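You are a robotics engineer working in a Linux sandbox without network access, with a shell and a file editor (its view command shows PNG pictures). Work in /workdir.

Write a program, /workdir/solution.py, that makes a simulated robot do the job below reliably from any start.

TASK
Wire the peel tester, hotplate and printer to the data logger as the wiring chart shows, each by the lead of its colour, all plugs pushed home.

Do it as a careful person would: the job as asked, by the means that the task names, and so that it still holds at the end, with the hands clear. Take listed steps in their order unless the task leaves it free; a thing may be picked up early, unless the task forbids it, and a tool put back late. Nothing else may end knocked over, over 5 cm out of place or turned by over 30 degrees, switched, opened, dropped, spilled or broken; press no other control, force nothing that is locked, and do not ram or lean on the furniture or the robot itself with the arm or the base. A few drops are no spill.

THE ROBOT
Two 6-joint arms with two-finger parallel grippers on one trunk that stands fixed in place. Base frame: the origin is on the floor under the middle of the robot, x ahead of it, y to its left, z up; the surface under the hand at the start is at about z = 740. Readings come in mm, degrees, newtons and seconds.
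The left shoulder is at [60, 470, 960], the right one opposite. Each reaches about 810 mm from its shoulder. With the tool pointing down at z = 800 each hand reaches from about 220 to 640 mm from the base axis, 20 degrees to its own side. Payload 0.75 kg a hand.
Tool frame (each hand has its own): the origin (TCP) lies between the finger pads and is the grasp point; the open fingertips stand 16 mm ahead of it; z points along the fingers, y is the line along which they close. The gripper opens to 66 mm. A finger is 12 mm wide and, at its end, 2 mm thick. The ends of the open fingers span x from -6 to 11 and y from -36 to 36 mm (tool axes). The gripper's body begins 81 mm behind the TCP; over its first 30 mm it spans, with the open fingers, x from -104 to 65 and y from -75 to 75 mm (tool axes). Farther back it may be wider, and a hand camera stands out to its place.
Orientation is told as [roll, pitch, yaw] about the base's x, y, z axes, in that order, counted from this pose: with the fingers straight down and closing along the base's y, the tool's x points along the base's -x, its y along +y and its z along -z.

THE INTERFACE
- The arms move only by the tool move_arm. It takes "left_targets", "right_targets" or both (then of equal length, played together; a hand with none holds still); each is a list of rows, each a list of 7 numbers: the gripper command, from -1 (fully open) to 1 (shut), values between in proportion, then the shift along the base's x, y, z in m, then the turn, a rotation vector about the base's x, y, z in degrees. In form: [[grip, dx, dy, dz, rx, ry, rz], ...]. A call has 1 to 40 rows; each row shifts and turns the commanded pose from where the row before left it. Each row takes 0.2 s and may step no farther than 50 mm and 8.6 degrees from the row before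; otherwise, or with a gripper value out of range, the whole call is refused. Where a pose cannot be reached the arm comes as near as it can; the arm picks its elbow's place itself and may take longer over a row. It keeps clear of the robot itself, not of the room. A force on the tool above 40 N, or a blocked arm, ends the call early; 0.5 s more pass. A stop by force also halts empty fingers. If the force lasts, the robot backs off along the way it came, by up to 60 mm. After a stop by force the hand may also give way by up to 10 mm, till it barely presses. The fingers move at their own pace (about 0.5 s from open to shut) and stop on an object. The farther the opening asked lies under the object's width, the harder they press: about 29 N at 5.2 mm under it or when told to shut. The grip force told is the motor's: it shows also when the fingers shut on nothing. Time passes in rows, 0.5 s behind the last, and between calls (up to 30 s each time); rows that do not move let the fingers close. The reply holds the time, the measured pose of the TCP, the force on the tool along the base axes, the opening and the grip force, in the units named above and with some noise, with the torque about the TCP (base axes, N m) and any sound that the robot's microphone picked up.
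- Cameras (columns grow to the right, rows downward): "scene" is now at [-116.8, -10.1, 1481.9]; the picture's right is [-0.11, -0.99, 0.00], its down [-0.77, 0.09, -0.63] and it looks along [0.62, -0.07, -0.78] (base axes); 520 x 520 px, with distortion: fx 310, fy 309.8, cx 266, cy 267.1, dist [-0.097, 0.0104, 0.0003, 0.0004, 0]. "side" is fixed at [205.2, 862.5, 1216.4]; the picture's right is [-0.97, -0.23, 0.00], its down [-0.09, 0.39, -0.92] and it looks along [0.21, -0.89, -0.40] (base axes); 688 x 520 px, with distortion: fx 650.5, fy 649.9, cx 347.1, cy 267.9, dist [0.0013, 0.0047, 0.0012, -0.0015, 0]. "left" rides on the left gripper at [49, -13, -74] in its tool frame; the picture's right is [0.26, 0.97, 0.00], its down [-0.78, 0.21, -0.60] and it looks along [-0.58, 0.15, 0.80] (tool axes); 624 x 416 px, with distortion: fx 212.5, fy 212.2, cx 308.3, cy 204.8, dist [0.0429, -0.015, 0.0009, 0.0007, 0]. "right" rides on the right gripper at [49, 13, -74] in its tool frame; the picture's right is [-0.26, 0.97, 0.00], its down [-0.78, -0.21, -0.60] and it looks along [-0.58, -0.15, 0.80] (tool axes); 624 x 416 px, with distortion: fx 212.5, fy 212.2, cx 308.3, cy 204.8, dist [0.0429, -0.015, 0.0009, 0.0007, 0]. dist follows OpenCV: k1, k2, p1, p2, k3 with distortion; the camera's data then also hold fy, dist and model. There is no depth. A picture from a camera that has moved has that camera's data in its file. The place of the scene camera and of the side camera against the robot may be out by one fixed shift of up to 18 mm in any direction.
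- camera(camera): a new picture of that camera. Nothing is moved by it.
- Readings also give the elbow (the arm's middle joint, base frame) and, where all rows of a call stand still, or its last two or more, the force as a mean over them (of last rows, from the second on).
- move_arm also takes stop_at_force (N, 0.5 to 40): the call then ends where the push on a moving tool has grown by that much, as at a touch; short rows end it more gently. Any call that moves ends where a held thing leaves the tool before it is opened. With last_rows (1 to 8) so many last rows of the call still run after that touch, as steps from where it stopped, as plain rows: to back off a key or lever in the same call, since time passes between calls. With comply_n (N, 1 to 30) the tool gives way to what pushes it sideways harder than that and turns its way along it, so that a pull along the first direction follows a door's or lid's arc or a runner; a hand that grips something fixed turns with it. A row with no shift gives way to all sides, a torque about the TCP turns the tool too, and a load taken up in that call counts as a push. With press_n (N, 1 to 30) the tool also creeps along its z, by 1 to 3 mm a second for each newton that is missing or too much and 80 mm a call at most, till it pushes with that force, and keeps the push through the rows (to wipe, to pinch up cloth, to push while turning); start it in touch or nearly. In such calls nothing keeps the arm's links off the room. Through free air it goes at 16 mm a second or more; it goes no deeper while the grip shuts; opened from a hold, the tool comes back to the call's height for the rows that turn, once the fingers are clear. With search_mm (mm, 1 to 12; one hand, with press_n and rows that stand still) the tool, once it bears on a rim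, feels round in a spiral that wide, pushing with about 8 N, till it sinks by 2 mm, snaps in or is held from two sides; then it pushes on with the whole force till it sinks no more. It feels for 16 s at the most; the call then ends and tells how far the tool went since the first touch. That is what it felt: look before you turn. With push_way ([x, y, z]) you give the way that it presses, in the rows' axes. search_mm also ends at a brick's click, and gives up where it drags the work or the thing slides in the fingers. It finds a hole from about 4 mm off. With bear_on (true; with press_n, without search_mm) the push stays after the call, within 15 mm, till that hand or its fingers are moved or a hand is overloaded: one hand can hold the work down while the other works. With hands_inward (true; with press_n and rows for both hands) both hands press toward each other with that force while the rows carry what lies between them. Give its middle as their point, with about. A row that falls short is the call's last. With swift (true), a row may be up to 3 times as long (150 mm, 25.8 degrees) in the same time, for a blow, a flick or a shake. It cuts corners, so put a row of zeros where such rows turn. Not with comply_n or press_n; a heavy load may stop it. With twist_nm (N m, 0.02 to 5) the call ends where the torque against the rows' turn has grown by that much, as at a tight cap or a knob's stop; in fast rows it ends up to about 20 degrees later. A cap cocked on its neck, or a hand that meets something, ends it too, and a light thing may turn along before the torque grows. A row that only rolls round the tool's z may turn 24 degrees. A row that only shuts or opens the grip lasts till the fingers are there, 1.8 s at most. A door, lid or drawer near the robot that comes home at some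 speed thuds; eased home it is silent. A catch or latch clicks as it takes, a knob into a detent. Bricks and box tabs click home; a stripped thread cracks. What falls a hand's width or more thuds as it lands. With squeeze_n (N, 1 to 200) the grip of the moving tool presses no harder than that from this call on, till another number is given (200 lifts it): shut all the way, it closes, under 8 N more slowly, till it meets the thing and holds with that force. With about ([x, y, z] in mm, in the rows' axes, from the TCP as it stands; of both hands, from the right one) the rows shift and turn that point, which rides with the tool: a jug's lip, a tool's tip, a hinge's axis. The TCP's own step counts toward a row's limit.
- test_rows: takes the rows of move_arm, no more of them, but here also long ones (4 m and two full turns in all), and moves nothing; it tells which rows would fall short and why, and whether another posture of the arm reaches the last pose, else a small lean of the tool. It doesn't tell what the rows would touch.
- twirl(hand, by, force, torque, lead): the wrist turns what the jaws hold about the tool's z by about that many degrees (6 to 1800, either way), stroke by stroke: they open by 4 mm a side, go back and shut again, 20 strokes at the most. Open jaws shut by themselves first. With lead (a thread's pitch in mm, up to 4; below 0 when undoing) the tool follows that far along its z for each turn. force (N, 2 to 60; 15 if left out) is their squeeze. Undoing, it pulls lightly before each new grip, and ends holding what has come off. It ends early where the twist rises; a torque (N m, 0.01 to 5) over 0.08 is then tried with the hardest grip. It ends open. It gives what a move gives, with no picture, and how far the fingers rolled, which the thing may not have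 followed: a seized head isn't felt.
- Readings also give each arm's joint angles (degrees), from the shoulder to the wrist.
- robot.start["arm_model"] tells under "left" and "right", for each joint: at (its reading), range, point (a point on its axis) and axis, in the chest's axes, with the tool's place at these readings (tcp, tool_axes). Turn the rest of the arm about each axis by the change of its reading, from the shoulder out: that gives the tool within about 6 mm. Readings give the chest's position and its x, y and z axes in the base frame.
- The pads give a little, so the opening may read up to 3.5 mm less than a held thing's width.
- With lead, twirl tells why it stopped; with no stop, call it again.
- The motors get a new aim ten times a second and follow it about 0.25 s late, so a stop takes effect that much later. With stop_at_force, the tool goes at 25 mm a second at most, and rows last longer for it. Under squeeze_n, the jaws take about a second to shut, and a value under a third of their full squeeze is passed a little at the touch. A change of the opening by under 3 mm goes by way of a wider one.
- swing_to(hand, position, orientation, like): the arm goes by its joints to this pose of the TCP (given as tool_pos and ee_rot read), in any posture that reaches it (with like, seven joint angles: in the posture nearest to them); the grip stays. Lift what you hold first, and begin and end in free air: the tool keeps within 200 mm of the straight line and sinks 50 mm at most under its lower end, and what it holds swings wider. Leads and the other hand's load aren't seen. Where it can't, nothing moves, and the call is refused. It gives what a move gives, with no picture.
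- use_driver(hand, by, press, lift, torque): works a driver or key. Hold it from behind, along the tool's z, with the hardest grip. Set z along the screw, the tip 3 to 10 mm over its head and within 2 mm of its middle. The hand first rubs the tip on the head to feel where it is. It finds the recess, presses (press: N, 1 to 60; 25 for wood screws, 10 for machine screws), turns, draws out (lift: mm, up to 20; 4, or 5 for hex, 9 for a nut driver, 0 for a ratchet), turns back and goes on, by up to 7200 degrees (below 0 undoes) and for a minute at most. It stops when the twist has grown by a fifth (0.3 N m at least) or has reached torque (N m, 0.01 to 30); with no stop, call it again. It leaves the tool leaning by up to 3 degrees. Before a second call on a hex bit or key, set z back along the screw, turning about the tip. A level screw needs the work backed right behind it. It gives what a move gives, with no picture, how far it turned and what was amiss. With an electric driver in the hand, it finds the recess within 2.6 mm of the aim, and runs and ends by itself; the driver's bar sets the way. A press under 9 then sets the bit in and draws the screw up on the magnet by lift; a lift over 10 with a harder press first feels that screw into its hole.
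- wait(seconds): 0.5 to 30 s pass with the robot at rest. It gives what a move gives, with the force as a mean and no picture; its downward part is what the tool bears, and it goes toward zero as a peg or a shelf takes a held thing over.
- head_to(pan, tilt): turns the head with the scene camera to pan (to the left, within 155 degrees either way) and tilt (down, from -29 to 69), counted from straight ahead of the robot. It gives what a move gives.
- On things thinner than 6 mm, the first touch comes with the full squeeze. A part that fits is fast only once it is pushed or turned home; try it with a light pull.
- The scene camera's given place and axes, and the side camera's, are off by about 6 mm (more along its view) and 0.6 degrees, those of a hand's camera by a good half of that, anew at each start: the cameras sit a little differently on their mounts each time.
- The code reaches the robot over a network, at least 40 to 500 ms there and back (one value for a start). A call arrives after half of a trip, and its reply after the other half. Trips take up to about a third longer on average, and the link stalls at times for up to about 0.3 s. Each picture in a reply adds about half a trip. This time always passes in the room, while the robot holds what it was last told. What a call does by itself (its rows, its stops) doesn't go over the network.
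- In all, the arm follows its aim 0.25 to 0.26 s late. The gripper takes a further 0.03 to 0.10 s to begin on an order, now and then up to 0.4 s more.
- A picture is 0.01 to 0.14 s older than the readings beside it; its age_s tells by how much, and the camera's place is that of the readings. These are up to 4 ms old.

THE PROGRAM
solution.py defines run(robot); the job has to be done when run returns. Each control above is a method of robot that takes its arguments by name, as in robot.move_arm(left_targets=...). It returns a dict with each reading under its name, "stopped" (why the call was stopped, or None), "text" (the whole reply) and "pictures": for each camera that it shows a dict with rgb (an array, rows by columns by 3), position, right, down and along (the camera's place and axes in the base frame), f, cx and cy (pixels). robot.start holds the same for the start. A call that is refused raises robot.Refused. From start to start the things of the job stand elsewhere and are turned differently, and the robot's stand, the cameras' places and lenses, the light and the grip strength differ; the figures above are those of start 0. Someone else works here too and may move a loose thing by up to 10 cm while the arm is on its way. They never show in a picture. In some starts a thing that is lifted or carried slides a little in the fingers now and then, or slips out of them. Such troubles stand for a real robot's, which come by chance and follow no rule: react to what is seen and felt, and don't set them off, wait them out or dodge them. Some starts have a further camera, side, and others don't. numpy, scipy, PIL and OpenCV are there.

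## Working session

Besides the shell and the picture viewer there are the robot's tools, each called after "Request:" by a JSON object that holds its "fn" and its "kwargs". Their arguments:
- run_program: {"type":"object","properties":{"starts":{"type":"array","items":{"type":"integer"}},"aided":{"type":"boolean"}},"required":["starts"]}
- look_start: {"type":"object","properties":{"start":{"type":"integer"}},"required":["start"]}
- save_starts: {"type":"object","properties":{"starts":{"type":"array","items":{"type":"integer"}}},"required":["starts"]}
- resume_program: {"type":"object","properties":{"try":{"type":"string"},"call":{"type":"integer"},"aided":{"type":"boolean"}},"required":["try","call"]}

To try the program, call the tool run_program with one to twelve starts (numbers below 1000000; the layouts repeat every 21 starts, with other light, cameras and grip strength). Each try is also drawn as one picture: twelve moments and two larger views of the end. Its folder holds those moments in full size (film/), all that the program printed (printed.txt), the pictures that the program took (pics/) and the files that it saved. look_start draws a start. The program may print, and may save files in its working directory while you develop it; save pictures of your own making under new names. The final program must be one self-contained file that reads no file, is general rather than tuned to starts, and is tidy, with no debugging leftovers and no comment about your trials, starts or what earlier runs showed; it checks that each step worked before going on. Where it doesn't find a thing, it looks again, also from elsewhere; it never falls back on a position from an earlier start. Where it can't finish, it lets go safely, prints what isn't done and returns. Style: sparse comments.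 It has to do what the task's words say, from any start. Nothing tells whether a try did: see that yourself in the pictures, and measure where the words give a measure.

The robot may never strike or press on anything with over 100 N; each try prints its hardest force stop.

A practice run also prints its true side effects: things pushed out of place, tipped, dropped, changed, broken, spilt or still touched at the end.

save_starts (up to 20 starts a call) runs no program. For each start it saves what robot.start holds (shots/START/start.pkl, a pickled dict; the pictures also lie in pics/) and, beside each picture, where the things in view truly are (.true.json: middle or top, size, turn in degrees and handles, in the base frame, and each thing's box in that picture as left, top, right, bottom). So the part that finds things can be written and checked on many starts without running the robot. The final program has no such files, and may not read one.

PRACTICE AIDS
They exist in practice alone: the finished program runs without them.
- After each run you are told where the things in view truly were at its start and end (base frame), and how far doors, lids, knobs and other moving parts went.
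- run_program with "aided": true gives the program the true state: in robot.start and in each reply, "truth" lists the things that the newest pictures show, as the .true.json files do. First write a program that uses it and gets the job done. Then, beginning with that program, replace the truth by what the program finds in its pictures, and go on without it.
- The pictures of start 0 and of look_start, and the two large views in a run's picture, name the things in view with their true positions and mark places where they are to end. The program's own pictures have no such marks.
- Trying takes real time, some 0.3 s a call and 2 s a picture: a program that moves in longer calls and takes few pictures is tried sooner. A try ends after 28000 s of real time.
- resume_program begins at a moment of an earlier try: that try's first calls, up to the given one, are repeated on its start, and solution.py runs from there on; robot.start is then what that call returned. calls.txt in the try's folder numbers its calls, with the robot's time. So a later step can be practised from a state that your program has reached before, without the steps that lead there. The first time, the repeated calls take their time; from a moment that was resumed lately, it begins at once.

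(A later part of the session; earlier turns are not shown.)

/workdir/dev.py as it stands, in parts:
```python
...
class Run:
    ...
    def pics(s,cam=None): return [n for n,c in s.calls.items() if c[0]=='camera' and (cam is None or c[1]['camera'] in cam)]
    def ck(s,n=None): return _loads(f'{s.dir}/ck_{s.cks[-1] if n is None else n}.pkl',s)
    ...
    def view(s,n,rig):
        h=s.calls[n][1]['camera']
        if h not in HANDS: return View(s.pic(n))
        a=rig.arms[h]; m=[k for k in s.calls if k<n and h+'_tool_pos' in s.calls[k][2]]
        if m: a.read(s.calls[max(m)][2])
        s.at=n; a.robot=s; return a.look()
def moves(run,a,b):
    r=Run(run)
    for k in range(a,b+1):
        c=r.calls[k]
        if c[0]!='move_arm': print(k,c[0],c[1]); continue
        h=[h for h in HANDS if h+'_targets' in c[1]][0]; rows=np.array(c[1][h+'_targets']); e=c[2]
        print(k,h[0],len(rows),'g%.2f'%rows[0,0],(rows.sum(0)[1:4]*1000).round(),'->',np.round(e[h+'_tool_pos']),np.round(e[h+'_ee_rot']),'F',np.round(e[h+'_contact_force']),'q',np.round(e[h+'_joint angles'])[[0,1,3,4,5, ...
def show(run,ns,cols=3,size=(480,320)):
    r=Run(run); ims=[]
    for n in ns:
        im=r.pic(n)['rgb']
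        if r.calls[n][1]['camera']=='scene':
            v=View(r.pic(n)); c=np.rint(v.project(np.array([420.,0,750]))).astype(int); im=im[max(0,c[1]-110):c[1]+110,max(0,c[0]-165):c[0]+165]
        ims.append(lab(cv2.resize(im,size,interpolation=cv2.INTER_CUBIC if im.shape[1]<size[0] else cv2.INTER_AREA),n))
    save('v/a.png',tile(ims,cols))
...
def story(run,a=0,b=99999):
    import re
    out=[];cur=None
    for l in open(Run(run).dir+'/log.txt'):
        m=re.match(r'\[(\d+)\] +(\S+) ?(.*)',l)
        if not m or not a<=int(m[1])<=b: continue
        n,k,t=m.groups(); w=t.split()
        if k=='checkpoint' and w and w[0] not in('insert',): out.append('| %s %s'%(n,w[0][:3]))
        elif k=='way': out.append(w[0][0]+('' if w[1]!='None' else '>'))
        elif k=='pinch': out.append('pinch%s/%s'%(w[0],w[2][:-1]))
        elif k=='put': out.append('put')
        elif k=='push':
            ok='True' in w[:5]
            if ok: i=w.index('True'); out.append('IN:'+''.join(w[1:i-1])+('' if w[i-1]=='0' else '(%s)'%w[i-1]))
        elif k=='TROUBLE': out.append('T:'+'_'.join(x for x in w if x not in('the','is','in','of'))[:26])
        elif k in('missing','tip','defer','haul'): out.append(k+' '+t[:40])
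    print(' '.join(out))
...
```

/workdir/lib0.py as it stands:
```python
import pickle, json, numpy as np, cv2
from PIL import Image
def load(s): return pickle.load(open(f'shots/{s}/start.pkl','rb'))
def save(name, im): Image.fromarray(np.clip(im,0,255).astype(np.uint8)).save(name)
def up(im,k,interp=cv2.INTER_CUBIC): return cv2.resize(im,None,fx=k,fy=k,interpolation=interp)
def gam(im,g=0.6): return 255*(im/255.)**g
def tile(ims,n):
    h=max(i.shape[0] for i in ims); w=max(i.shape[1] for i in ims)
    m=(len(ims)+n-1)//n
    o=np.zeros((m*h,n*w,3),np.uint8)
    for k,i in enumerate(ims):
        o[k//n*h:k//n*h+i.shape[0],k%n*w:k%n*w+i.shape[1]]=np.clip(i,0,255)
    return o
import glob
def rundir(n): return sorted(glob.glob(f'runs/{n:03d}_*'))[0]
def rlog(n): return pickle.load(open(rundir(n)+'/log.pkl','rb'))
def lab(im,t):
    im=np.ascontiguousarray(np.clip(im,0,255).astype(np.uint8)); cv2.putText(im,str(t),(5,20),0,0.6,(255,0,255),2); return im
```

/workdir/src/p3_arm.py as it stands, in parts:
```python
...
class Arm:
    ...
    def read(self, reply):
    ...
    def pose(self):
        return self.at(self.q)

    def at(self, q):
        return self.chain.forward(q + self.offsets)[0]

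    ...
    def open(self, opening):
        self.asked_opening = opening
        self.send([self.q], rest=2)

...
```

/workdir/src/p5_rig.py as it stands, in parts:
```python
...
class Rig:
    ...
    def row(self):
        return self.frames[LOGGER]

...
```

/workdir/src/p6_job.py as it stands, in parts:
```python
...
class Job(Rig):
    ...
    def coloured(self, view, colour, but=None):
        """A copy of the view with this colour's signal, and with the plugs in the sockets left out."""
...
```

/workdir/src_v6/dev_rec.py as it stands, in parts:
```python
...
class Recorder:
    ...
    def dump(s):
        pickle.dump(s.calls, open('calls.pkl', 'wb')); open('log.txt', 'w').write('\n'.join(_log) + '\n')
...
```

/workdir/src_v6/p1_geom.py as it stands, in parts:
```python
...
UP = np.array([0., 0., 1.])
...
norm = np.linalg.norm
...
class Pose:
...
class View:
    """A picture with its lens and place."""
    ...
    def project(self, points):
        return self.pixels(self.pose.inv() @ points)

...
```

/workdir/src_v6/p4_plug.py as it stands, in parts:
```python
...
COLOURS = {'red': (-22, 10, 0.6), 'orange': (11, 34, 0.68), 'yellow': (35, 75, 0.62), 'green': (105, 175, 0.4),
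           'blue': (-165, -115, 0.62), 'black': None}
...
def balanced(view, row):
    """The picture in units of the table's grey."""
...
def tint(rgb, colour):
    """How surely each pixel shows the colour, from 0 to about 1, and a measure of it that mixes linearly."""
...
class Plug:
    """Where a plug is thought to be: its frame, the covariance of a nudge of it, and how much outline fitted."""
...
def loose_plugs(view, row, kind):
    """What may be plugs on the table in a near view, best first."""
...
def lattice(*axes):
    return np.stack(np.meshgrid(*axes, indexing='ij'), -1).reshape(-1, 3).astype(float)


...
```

View /workdir/v/a.png

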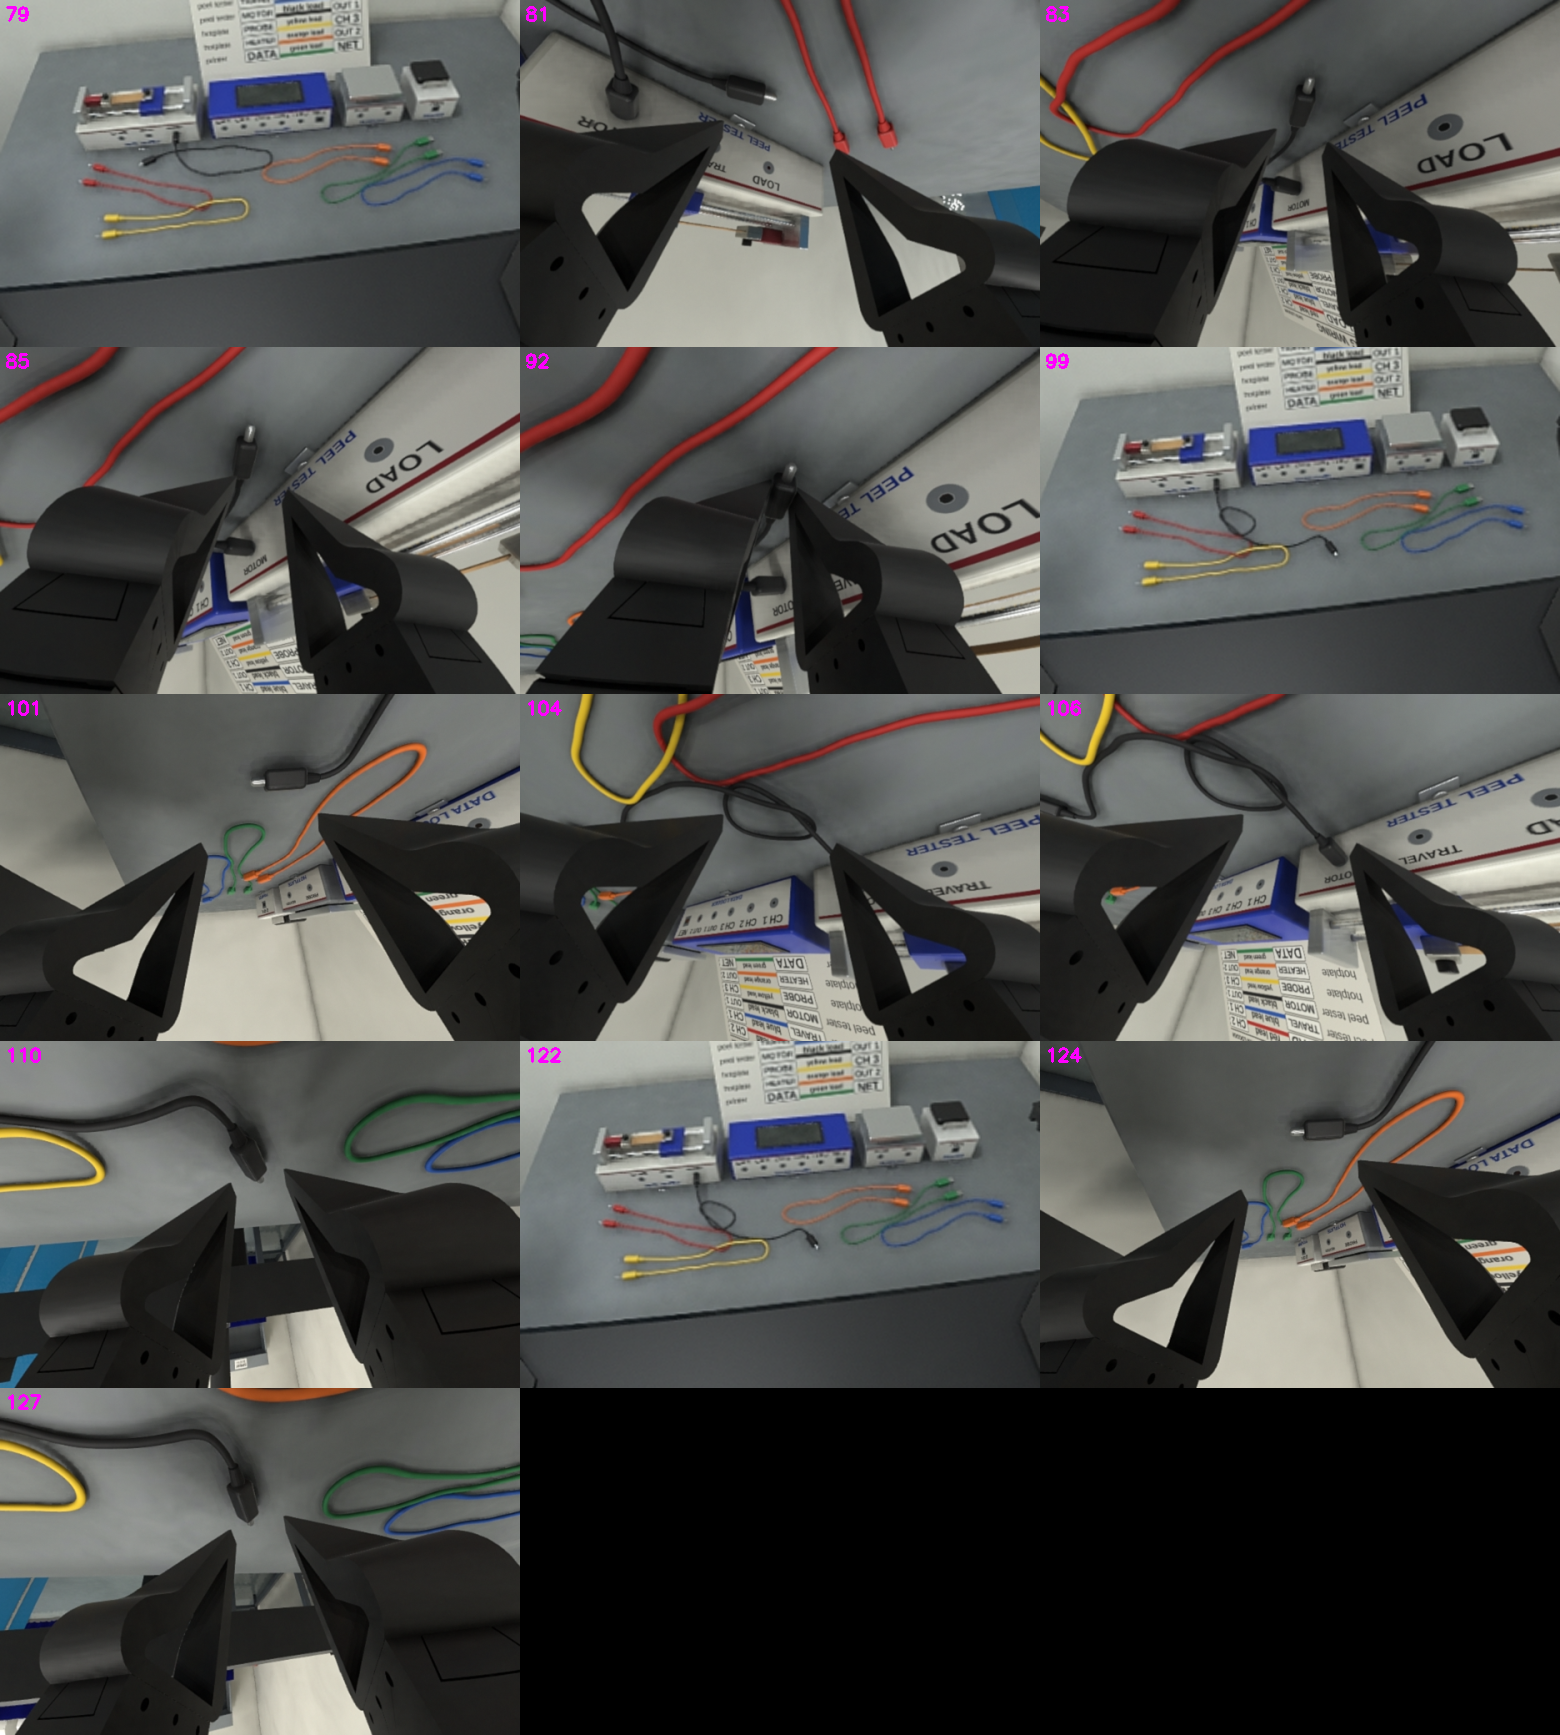

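```bash
cd /workdir && python3 -c "
exec(open('dev.py').read())
r=Run('026_start170'); job=r.ck(119)
ims=[]
for n,p in ((101,(345.4,-70.7,746.7)),(110,(345.4,-70.7,746.7)),(124,(347.8,-72.3,747)),(127,(347.8,-72.3,747)),(142,(347.8,-72.3,747))):
    v=r.view(n,job); c=v.project(np.array(p)); im=cv2.getRectSubPix(v.rgb,(110,110),tuple(map(float,c))); im=np.clip(255*(im/255*2.0)**0.8,0,255).astype(np.uint8)
    ims.append(lab(cv2.resize(im,(330,330),interpolation=cv2.INTER_CUBIC),n))
save('v/a.png',tile(ims,5))
moves('026_start170',110,119)
"; ./lg 026_start170 | awk -F'[][]' '$2>=140 && $2<=235' | grep -v "^\[[0-9]*\] *room" | cut -c1-200
```

```text
110 camera {'camera': 'right'}
111 r 3 g0.18 [ 4.  6. -0.] -> [351. -68. 769.] [  -0.  -16. -158.] F [ 6.  7. -3.] q [  51.   53.   64.    8.   78. -154.] 27.0  
112 r 6 g0.18 [  2.   1. -18.] -> [353. -66. 764.] [  -1.  -16. -158.] F [-4. -4.  1.] q [  51.   53.   64.    8.   76. -155.] 27.0  
113 r 6 g0.18 [-5.  2. -4.] -> [352. -64. 761.] [  -1.  -16. -158.] F [-1. -3.  2.] q [  51.   54.   63.    8.   77. -154.] 27.0  
114 r 2 g1.00 [0. 0. 0.] -> [352. -64. 760.] [  -1.  -16. -158.] F [-2. -4.  2.] q [  51.   54.   63.    8.   77. -154.] 16.8  
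115 r 2 g0.34 [0. 0. 0.] -> [351. -64. 760.] [  -1.  -16. -158.] F [-2. -5.  1.] q [  51.   54.   63.    8.   77. -154.] 21.7  
116 r 6 g0.34 [ 3. -4. 12.] -> [348. -69. 759.] [  -0.  -16. -158.] F [ 3.  4. -4.] q [  51.   54.   64.    8.   76. -154.] 21.7  
117 r 2 g1.00 [0. 0. 0.] -> [350. -70. 759.] [   0.  -16. -158.] F [3. 4. 0.] q [  51.   53.   64.    8.   76. -154.] 17.1  
118 r 2 g0.15 [0. 0. 0.] -> [350. -70. 759.] [   0.  -16. -158.] F [ 4.  4. -3.] q [  51.   53.   64.    8.   76. -154.] 28.1  
119 r 4 g0.15 [ 9.  6. 53.] -> [359. -62. 808.] [  -0.  -16. -158.] F [ 0.  1. -3.] q [  51.   51.   59.    8.   84. -153.] 28.1  
[142] plugs [350. -74. 747.] [([355.8, -69.1, 747.6], [ 3., 1., -147.], 0.69)), ([342. , -77.7, 747.1], [ 2., -1., -146.], 0.54))]
[145] plugs [450. 148. 747.] [([458.7, 134.8, 746.3], [ 1., 3., -1.], 0.58)), ([416. , 122.3, 745.9], [ 2., -0., -149.], 0.45)), ([409.9, 110.3, 747.1], [ 6., -7., -85.], 0.33))]
[147] plugs [416. 128. 747.] [([463. , 128.3, 746.3], [-0., 0., 73.], 0.52)), ([406.9, 111.1, 746.9], [ -2., 1., -107.], 0.48))]
[150] plugs [376. -54. 747.] [([358. , -71.7, 746.5], [-0., 2., 13.], 0.63)), ([373.2, -48. , 746. ], [ 4., 4., -84.], 0.4)), ([376.6, -24.7, 746.6], [-1., 0., 96.], 0.32))]
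[152] plugs [350. -74. 747.] [([352.6, -73.7, 746. ], [ -5., 12., -153.], 1)]
[152] way right OUT 1 [352.58 -73.69 746.02] [ 0. -22. 0.]
[154] drag [ 0. 1. 11.]
[158] down [ 0.42 0.29 -0.5 ] 20.00 0.40 [-0.2 0.1 1.1]
[159] pinch 0 -3.00 5.40
[160] put down [298.04 -71.98 746.5 ] -135.00 None
[164] checkpoint black ['OUT 1']
[169] plugs [300. -68. 747.] [([299.7, -66.2, 746.8], [ 1., 12., -159.], 1)]
[169] way right OUT 1 [299.73 -66.2 746.84] [ 0. -22. 0.]
[171] above [299.68 -64.92 747.69] [-7.48 4.98 0.33] 0.44 1.00
[173] down [-0.23 -0.55 -1.03] 27.00 0.00 [-3.2 -4.2 1.8]
[174] wide 16.90
[177] TROUBLE the fingers are 16.9 mm apart, not on a plug
[179] checkpoint black ['OUT 1']
[184] plugs [302. -68. 747.] [([302.5, -66.6, 746.4], [ -4., 2., -169.], 0.7)), ([ 218.5, -106.2, 746.1], [-0., 0., 1.], 0.56)), ([332.7, -40.4, 746.6], [-0., -0., 69.], 0.34))]
[187] plugs [434. 142. 747.] [([444.5, 133.8, 746.5], [-1., 2., 2.], 0.49)), ([403.2, 102. , 745.8], [ 3., -1., -97.], 0.35))]
[190] plugs [328. -54. 747.] [([303.4, -67.5, 746.9], [ -1., 1., -166.], 0.96)), ([218.7, -79. , 745.9], [ 0., -2., 2.], 0.41))]
[190] way right OUT 1 [303.44 -67.47 746.92] [ 0. -22. 0.]
[193] above [302.93 -66.76 747.32] [ 5.81 4.47 -0.23] 0.72 1.00
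[196] down [ 0.19 -0.23 -0.84] 27.00 0.00 [-1.1 -2.9 2.4]
[197] wide 17.00
[200] TROUBLE the fingers are 17.1 mm apart, not on a plug
[202] checkpoint black ['OUT 1']
[207] plugs [304. -72. 747.] [([304.8, -69.5, 746.5], [ -0., 15., -158.], 1)]
[207] way right OUT 1 [304.77 -69.48 746.49] [ 0. -22. 0.]
[209] drag [0. 1. 3. 5.]
[213] down [ 0.79 0.1 -1.51] 20.00 0.40 [0.4 1.1 1.5]
[214] pinch 0 0.00 5.80
[215] put down [278.01 -31.99 746.5 ] -135.00 None
[219] checkpoint black ['OUT 1']
[224] plugs [284. -30. 747.] [([282.5, -29.6, 746.8], [ 2., 11., -158.], 1), ([222. , -26.5, 746.8], [ 5., 4., 90.], 0.49)), ([ 222.6, -115.4, 747. ], [ -3., 0., -94.], 0.37))]
[224] way right OUT 1 [282.53 -29.65 746.82] [ 0. -22. 0.]
[226] above [282.44 -28.48 747.73] [-5.25 3.9 0.18] 0.63 0.95
[229] down [0.32 0.9 0.07] 27.00 0.00 [-3.1 -5.4 2.2]
[230] wide 16.90
[233] TROUBLE the fingers are 17.2 mm apart, not on a plug
[235] checkpoint blue ['CH 1', 'TRAVEL']
```

View /workdir/v/a.png

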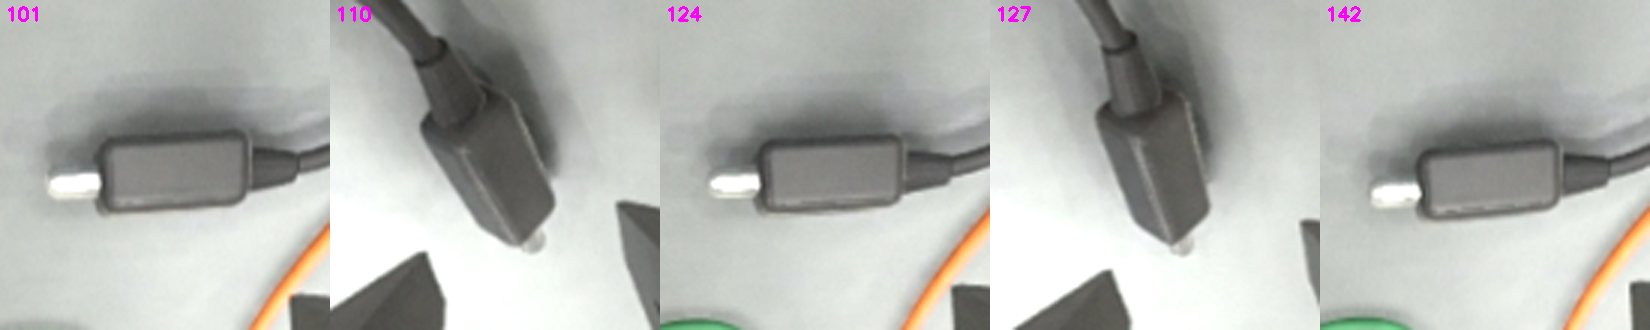

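```bash
cd /workdir && ./lg 026_start170 | awk -F'[][]' '$2>=846 && $2<=940' | grep "plugs\|way\|above\|TROUB\|overh" | cut -c1-250; python3 -c "
exec(open('dev.py').read())
r=Run('026_start170'); 
show('026_start170',[n for n in r.pics() if 846<=n<=890][:9],cols=3,size=(520,347))"
```

```text
[850] plugs [405. 101. 747.] [([401.4, 100.4, 747.6], [ 1., -1., 77.], 0.43))]
[852] plugs [421. 97. 747.] [([476.9, 181.4, 746.3], [ -6., -3., -148.], 0.81)), ([513.8, 25.7, 746. ], [ -5., 4., -102.], 0.47)), ([407.5, 110.7, 747. ], [ -5., 3., 121.], 0.46)), ([403.9, 68.4, 746.3], [ 2., -2., -81.], 0.43))]
[852] way left None [476.89 181.36 746.26] [ 42. -0. 175.]
[854] above [476.89 181.36 746.26] [ 1.25 -4.75 0.05] 0.00 0.34
[854] TROUBLE no black plug lies there now
[858] plugs [403. 99. 747.] [([401.6, 100.4, 747.4], [ 1., -1., 77.], 0.48))]
[860] plugs [425. 99. 747.] []
[862] plugs [427. 151. 747.] [([410.6, 134.5, 746.5], [ 5., -4., -146.], 0.53)), ([455.2, 120.5, 746.4], [ -1., -0., -159.], 0.4)), ([423. , 128.6, 746.6], [ 2., 3., 10.], 0.34))]
[864] plugs [477. 164. 747.] [([470.4, 132.5, 746.1], [ -1., -3., -128.], 0.59)), ([406.7, 131.2, 746. ], [ -4., 3., -109.], 0.56))]
[866] plugs [403. 99. 747.] [([518.6, 24.9, 746. ], [ -6., 1., -112.], 0.63)), ([404.1, 62. , 745.9], [ 0., -1., -81.], 0.5)), ([493.7, 196.5, 747.2], [ 8., 5., -177.], 0.46))]
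[866] way None None [518.61 24.85 746.02] None
[868] TROUBLE the black lead is out of reach
[872] plugs [405. 103. 747.] [([434.1, 99.3, 746.9], [ 1., -1., 9.], 0.45)), ([406.1, 111.1, 747.5], [ 0., -1., 125.], 0.43)), ([403.7, 68.2, 746.5], [ 0., 0., -78.], 0.0)]
[874] plugs [477. 164. 747.] [([447. , 164.3, 746.7], [ 1., 0., -139.], 0.64)), ([438.2, 150.5, 746.5], [ -2., 0., -106.], 0.58)), ([406.9, 130.9, 746.4], [ -0., 1., -112.], 0.57)), ([470.1, 131.8, 746.5], [ 1., -3., -128.], 0.47)
[876] plugs [398. 41. 747.] [([406.4, 103.6, 746.4], [-1., 0., 77.], 0.42)), ([424.3, -8.2, 745.8], [ 0., 4., -53.], 0.36))]
[876] way left None [447.01 164.3 746.71] [ 0. -3. 0.]
[878] above [447.11 160.51 750.33] [-5.93 -3.1 -0.16] 0.22 0.69
[878] TROUBLE no black plug lies there now
[882] plugs [405. 103. 747.] [([453.9, 111.9, 746.8], [ 1., -0., 46.], 0.66)), ([406.1, 110.6, 747.4], [ -0., -4., 125.], 0.47)), ([402.8, 62.6, 745.9], [ 4., -4., -82.], 0.42))]
[884] plugs [477. 164. 747.] [([472. , 135.2, 745.8], [ 0., -11., -126.], 0.66)), ([446.9, 165.3, 747. ], [ 3., 0., -140.], 0.63)), ([406.6, 131.3, 745.9], [ -2., 1., -108.], 0.49))]
[886] plugs [427. 151. 747.] [([469.6, 141.6, 747.3], [ 3., 3., -167.], 0.65)), ([410.6, 134.6, 746.6], [ 3., -2., -145.], 0.49))]
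[886] way right OUT 1 [453.86 111.85 746.76] [ 0. -36. 0.]
[889] above [453.32 114.1 745.72] [-1.61 -3.25 -0.05] 0.51 0.53
[889] TROUBLE no black plug lies there now
[893] plugs [403. 101. 747.] [([400. , 100.7, 747.4], [ 0., -1., 77.], 0.53))]
[895] plugs [473. 162. 747.] [([445.3, 164.4, 747. ], [ 1., 1., -136.], 0.61)), ([411.8, 145.2, 746. ], [ 5., 0., 68.], 0.5)), ([407.4, 128.6, 747.8], [ 0., -4., -114.], 0.33)), ([464.9, 126.2, 746.5], [ -0., -0., -132.], 0.0)]
[897] plugs [429. 149. 747.] [([466.4, 130.3, 747.1], [ 1., 1., -169.], 0.53))]
[899] plugs [419. 97. 747.] [([519.3, 24.1, 745.6], [ -7., 4., -113.], 0.56)), ([482.2, 193.5, 747.3], [ 11., -0., -174.], 0.46)), ([404.7, 112.7, 746.7], [ -1., -1., 122.], 0.44)), ([403.4, 68.3, 746.5], [ 1., -1., -80.], 0.36))]
[901] plugs [403. 101. 747.] [([441.5, 163.1, 747.1], [-1., -2., 63.], 0.49)), ([403.4, 66.5, 746. ], [ -0., -1., -81.], 0.49)), ([508. , 24.1, 747.2], [ 2., 1., -87.], 0.49)), ([490.7, 193.8, 747.2], [ 9., 4., -167.], 0.37))]
[903] plugs [473. 162. 747.] [([469.2, 145.8, 746.5], [ 3., -3., 177.], 0.44)), ([453.7, 152.9, 746.4], [ 1., 1., 174.], 0.44)), ([451.7, 116.2, 746.1], [ -1., 0., -155.], 0.31))]
[905] plugs [429. 149. 747.] [([488.7, 153.9, 746.2], [ 2., 5., 174.], 0.62)), ([406. , 106.7, 747. ], [ -2., 2., 168.], 0.52)), ([408. , 132.9, 745.5], [ -3., -3., -138.], 0.4)), ([445.6, 114.2, 746.4], [ 2., 3., 43.], 0.4))]
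[905] way None None [488.67 153.9 746.17] None
[907] TROUBLE the black lead is out of reach
[911] plugs [429. 149. 747.] [([467.6, 133.5, 746.4], [ 1., 3., 53.], 0.71)), ([407.4, 130.5, 745.7], [ -0., -4., -155.], 0.35))]
[913] plugs [403. 101. 747.] [([400.2, 101.3, 747.4], [ 2., -1., 79.], 0.54)), ([453. , -44.7, 746. ], [ 0., 1., 50.], 0.49))]
[915] plugs [473. 162. 747.] [([444.9, 163.5, 747.1], [ 5., 3., -140.], 0.65)), ([400.6, 128.2, 746.9], [ 3., 0., -122.], 0.57)), ([466.7, 128.2, 746.4], [ -0., 0., -130.], 0.52))]
[915] way left OUT 1 [467.55 133.54 746.36] [ 0. -43. 0.]
[917] above [469.71 132.12 745.26] [11.36 -1.07 0.11] 0.30 0.32
[917] TROUBLE no black plug lies there now
[921] plugs [425. 149. 747.] [([409.1, 132.8, 746.3], [ 2., -2., -145.], 0.43))]
[923] plugs [401. 107. 747.] [([478.7, 177.5, 745.2], [ -12., -9., -151.], 0.78)), ([427.3, 144.8, 746.8], [ -2., 2., -130.], 0.71)), ([404.4, 79.6, 746. ], [ 3., -4., -92.], 0.45)), ([515.5, 30. , 745.9], [ -3., 2., -118.], 0.31)
[925] plugs [471. 162. 747.] [([445.4, 163.1, 746.8], [ 2., 1., -139.], 0.62)), ([467.3, 128.6, 746.3], [ -0., -1., -129.], 0.52)), ([406.5, 130.8, 746.2], [ -2., -3., -115.], 0.49))]
[925] way left None [427.31 144.8 746.82] [ 0. -15. 0.]
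[927] above [433.34 144.13 746.4 ] [-0.38 -1.55 -0.01] 0.18 0.19
[927] TROUBLE no black plug lies there now
[931] plugs [425. 149. 747.] [([408.9, 132.8, 746.6], [ 1., -1., -145.], 0.41))]
[933] plugs [401. 107. 747.] [([404.1, 76.7, 747.1], [ 2., -2., -92.], 0.61)), ([521.6, 34.1, 745.9], [ 0., 2., -81.], 0.56)), ([422.5, 99.6, 746.7], [ 1., 7., -4.], 0.54)), ([487.2, 191.4, 746.7], [ 10., 0., -176.], 0.48)), ([407
[935] plugs [471. 162. 747.] [([468.8, 130.7, 745.2], [ -3., -6., -129.], 0.64)), ([445.1, 162.7, 746.5], [ -0., -0., -137.], 0.59)), ([402.6, 128.1, 746.5], [ -7., 21., -126.], 0.55))]
[935] way left OUT 1 [404.07 76.7 747.15] [ 0. -43. 0.]
[938] above [404.24 74.53 748.07] [ 0.49 11.63 -0.05] 0.47 0.42
[938] TROUBLE no black plug lies there now
```

View /workdir/v/a.png

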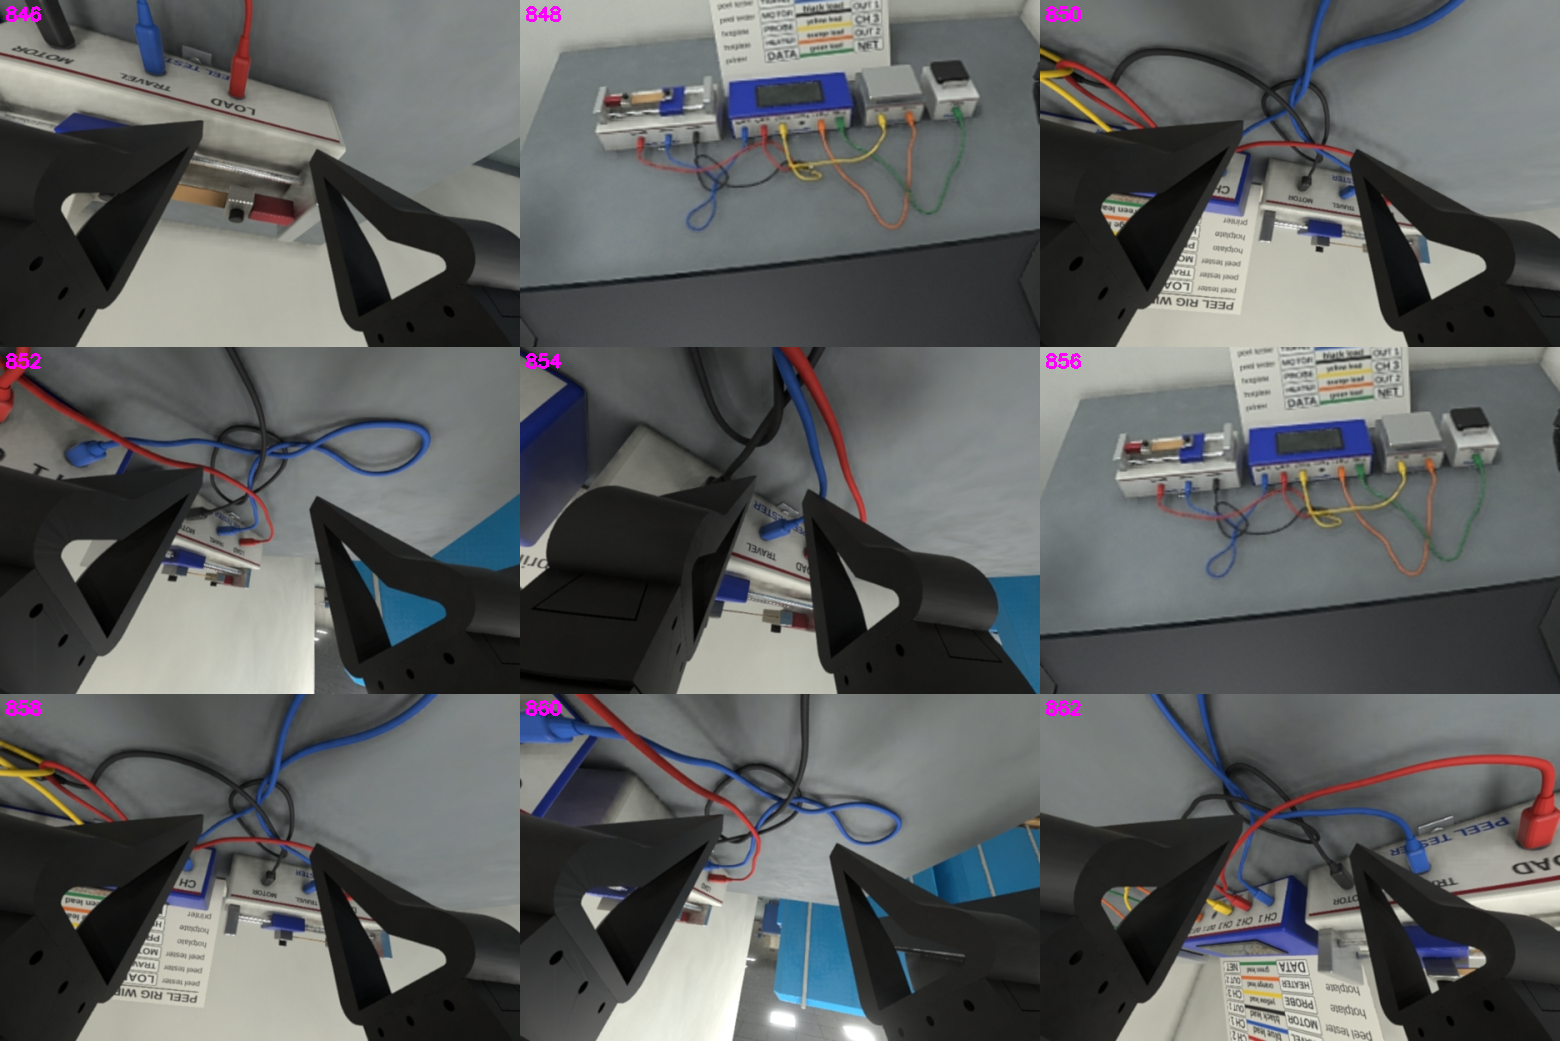

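```bash
cd /workdir && ls runs | sed 's/_.*//' | uniq -c | tail -9 | tr '\n' ' '; cat > bk1.py <<'EOF'
exec(open('dev.py').read())
import re
note=lambda *a:None
out=[]
for d in sorted(glob.glob('runs/02[2-6]*')):
    try: r=Run(d[5:])
    except Exception as e: continue
    col=None; ck=None; job=None
    for l in open(d+'/log.txt'):
        m=re.match(r'\[(\d+)\] +(\S+) ?(.*)',l)
        if not m: continue
        n,k,t=int(m[1]),m[2],m[3]
        if k=='checkpoint' and t.split() and t.split()[0] in COLOURS: col=t.split()[0]; ck=n; job=None
        if k=='plugs' and col=='black':
            try:
                job=job or r.ck(ck)
                v=r.view(n,job)
            except Exception as e: print(d,n,repr(e)[:60]); continue
            cv=job.coloured(v,col)
            ps=loose_plugs(cv,job.row,'barrel')
            for p in ps:
                if p.share<0.35: continue
                out.append(dict(run=d[5:],n=n,ck=ck,plug=(p.frame.p,p.frame.R,p.cover,p.share)))
pickle.dump(out,open('bk.pkl','wb')); print(len(out))
EOF
time python3 bk1.py
```

```text
      3 018       8 019       1 020       1 021       4 022       4 023       8 024       8 025       8 026 732
real	5m30.168s
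user	5m23.720s
sys	0m6.679s
```

```bash
cd /workdir && cat > bk2.py <<'EOF'
exec(open('dev.py').read())
note=lambda *a:None
data=pickle.load(open('bk.pkl','rb')); r=None; key=None; out=[]
for e in data:
    if r is None or r.name!=e['run']: r=Run(e['run']); r.name=e['run']; jk=None
    if jk!=e['ck']: job=r.ck(e['ck']); jk=e['ck']
    if key!=(e['run'],e['n']):
        key=(e['run'],e['n']); v=job.coloured(r.view(e['n'],job),'black'); bal=balanced(v,job.row)
    c=np.rint(v.project(e['plug'][0])).astype(int); H=60
    def crop(a): return cv2.copyMakeBorder(a,H,H,H,H,cv2.BORDER_CONSTANT,value=0)[c[1]:c[1]+2*H,c[0]:c[0]+2*H].copy()
    if not(0<=c[0]<624 and 0<=c[1]<416): continue
    e.update(bal=crop(bal).astype(np.float16),free=crop(v.free).astype(np.uint8),pose=(v.pose.p,v.pose.R),f=v.f,centre=v.centre-c+H,dist=v.dist,row=(job.row.p,job.row.R))
    out.append(e)
pickle.dump(out,open('bk2.pkl','wb')); print(len(out))
EOF
time python3 bk2.py
cat > bk3.py <<'EOF'
exec(open('dev.py').read())
D=pickle.load(open('bk2.pkl','rb'))
def mk(e):
    v=View.__new__(View); v.rgb=e['bal'].astype(np.float32); v.free=e['free'].astype(np.float32); v.pose=Pose(*e['pose']); v.f=e['f']; v.centre=e['centre']; v.dist=e['dist']; v.doubt=1.33; v.range=260
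    v.signal,v.linear=tint(v.rgb,'black')
    return v,Plug('barrel',Pose(*e['plug'][:2]),e['plug'][2],e['plug'][3])
def sheet(ids,text=lambda i:str(i),cols=14,S=112):
    ims=[]
    for i in ids:
        v,p=mk(D[i]); im=np.clip(255*(v.rgb*0.6)**0.6,0,255).astype(np.uint8)
        sc=norm(p.frame.p-v.pose.p); h=int(np.clip(212*32/sc,22,59))
        im=cv2.resize(im[60-h:60+h,60-h:60+h],(S,S),interpolation=cv2.INTER_CUBIC)
        for pt,colr in (((21,0,0),(255,0,255)),):
            u=(v.project(p.frame@np.array(pt,float)+0*UP)-(60-h)+0.5)*S/2/h
            u2=(v.project(p.frame@np.array((29,0,0),float))-(60-h)+0.5)*S/2/h
            cv2.circle(im,tuple(np.rint(u2).astype(int)),2,colr,-1)
        cv2.putText(im,text(i),(1,10),0,0.38,(255,255,0),1); ims.append(im)
    save('v/a.png',tile(ims,cols))
EOF
python3 -c "
exec(open('bk3.py').read())
o=sorted(range(len(D)),key=lambda i:-D[i]['plug'][3]); print([round(D[o[k]]['plug'][3],2) for k in range(0,len(o),40)])
sheet(o[60:200],lambda i:'%d %.2f'%(i,D[i]['plug'][3]))"
```

```text
732
[1, 1, np.float64(0.9), np.float64(0.76), np.float64(0.7), np.float64(0.66), np.float64(0.63), np.float64(0.59), np.float64(0.57), np.float64(0.55), np.float64(0.53), np.float64(0.51), np.float64(0.49), np.float64(0.47), np.float64(0.45), np.float64(0.43), np.float64(0.41), np.float64(0.39), np.float64(0.36)]
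real	1m55.349s
user	1m53.093s
sys	0m1.837s
```

View /workdir/v/a.png

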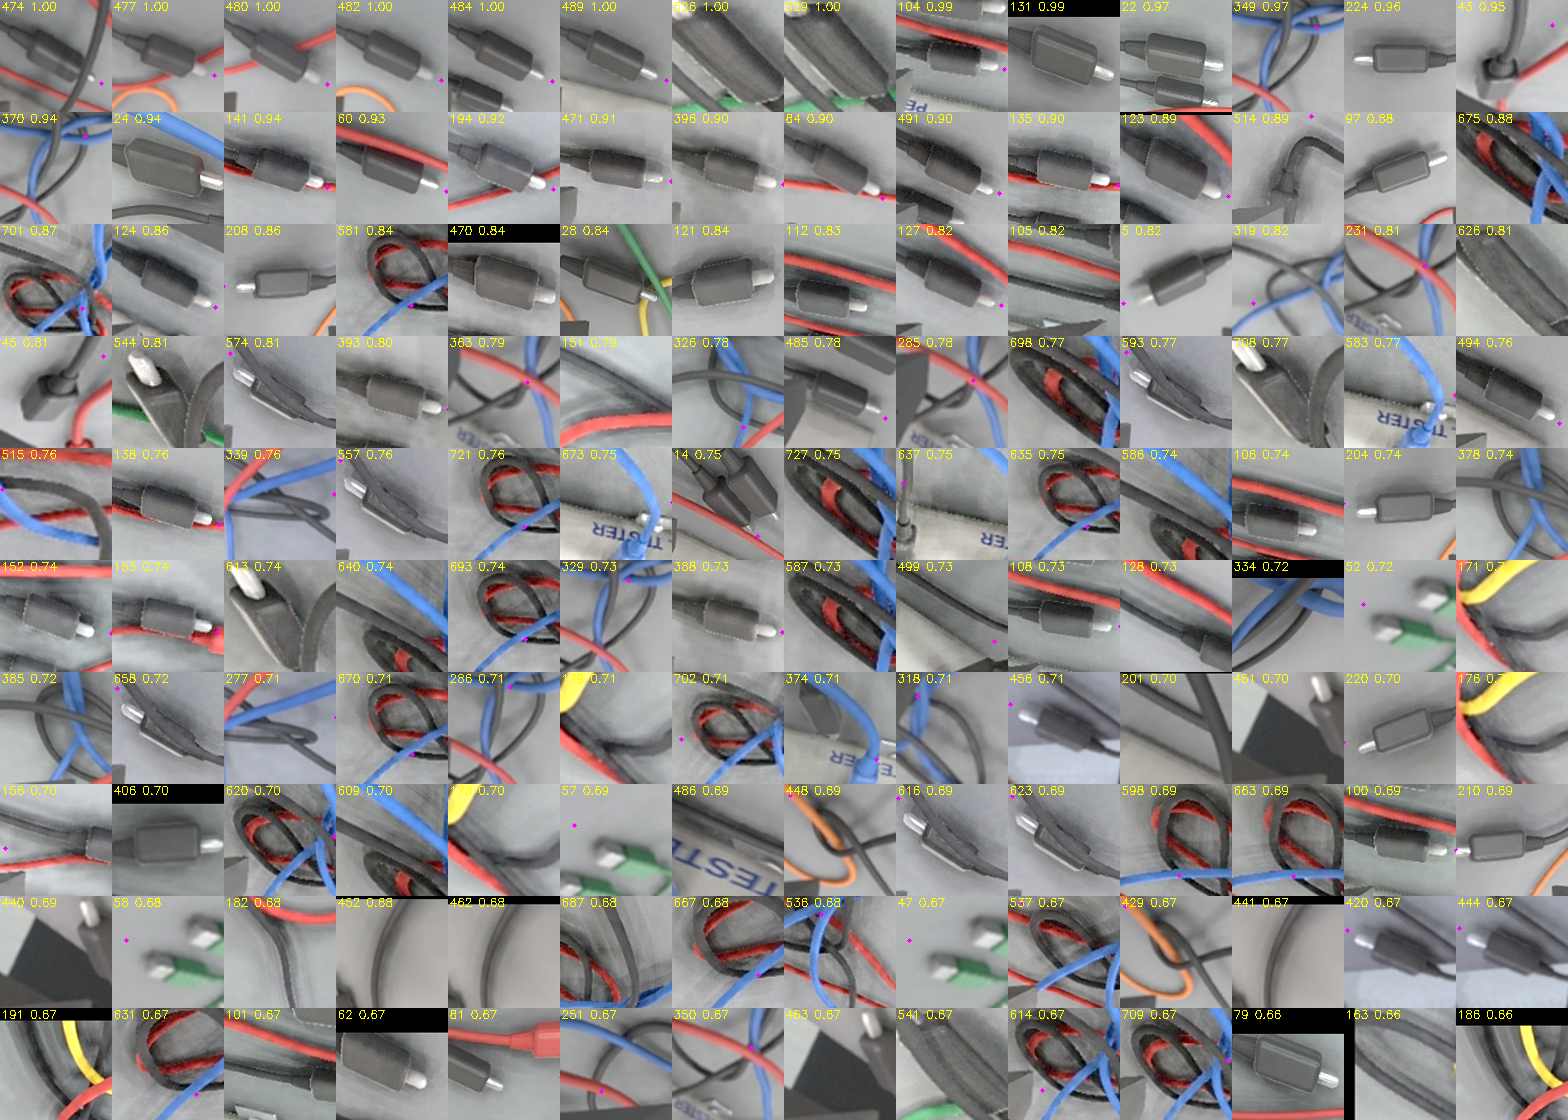

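```bash
cd /workdir && cat > bk4.py <<'EOF'
exec(open('bk3.py').read())
def feats(v,p):
    uv=v.project(p.frame@lattice(range(-11,12,2),(-3.5,0,3.5),(-3,0,3)))
    rgb=v.at(uv); L=np.log(rgb.max(-1)+0.03); sig=v.at(uv,v.signal)
    sat=(rgb.max(-1)-rgb.min(-1))/(rgb.max(-1)+0.1)
    grey=v.rgb.min(-1)
    tips=[v.at(v.project(p.frame@lattice(np.array((16.5,18.5,20.5))+dx,(dy,),(dz,))),grey).mean() for dx in (-2,0,2) for dy in (-2,0,2) for dz in (-1,2)]
    ring=v.at(v.project(p.frame@lattice((16,19,22),(-8,8),(-3,0))),grey)
    return [p.share,np.mean(sig>0.4),np.percentile(sig,15),np.median(sig),np.subtract(*np.percentile(L,[85,15])),np.percentile(sat,90),max(tips),max(tips)/np.median(ring),np.exp(np.median(L)),norm(p.frame.p-v.pose.p)]
F=np.array([feats(*mk(e)) for e in D])
EOF
python3 -c "
exec(open('bk4.py').read())
np.save('bkF.npy',F)
sc=F[:,0]+0.35*np.clip(np.log(F[:,7]),0,0.8)/0.8+0.25*np.clip(F[:,6]-0.7,0,0.8)/0.8-0.8*np.clip(F[:,4]-0.25,0,1)-0.6*np.clip(F[:,5]-0.15,0,1)+0.5*np.clip(F[:,2],0,0.7)
o=np.argsort(-sc); print(np.round(sc[o[::30]],2))
sheet(o[70:224],lambda i:'%d %.2f'%(i,sc[i]))"
```

```text
[ 1.94  1.61  1.49  1.34  1.19  1.04  0.91  0.79  0.71  0.66  0.61  0.56  0.51  0.46  0.4   0.36  0.31  0.24  0.15  0.06 -0.02 -0.19 -0.39 -0.53   nan]<string>:9: RuntimeWarning: divide by zero encountered in scalar divide
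<string>:9: RuntimeWarning: invalid value encountered in scalar divide
```

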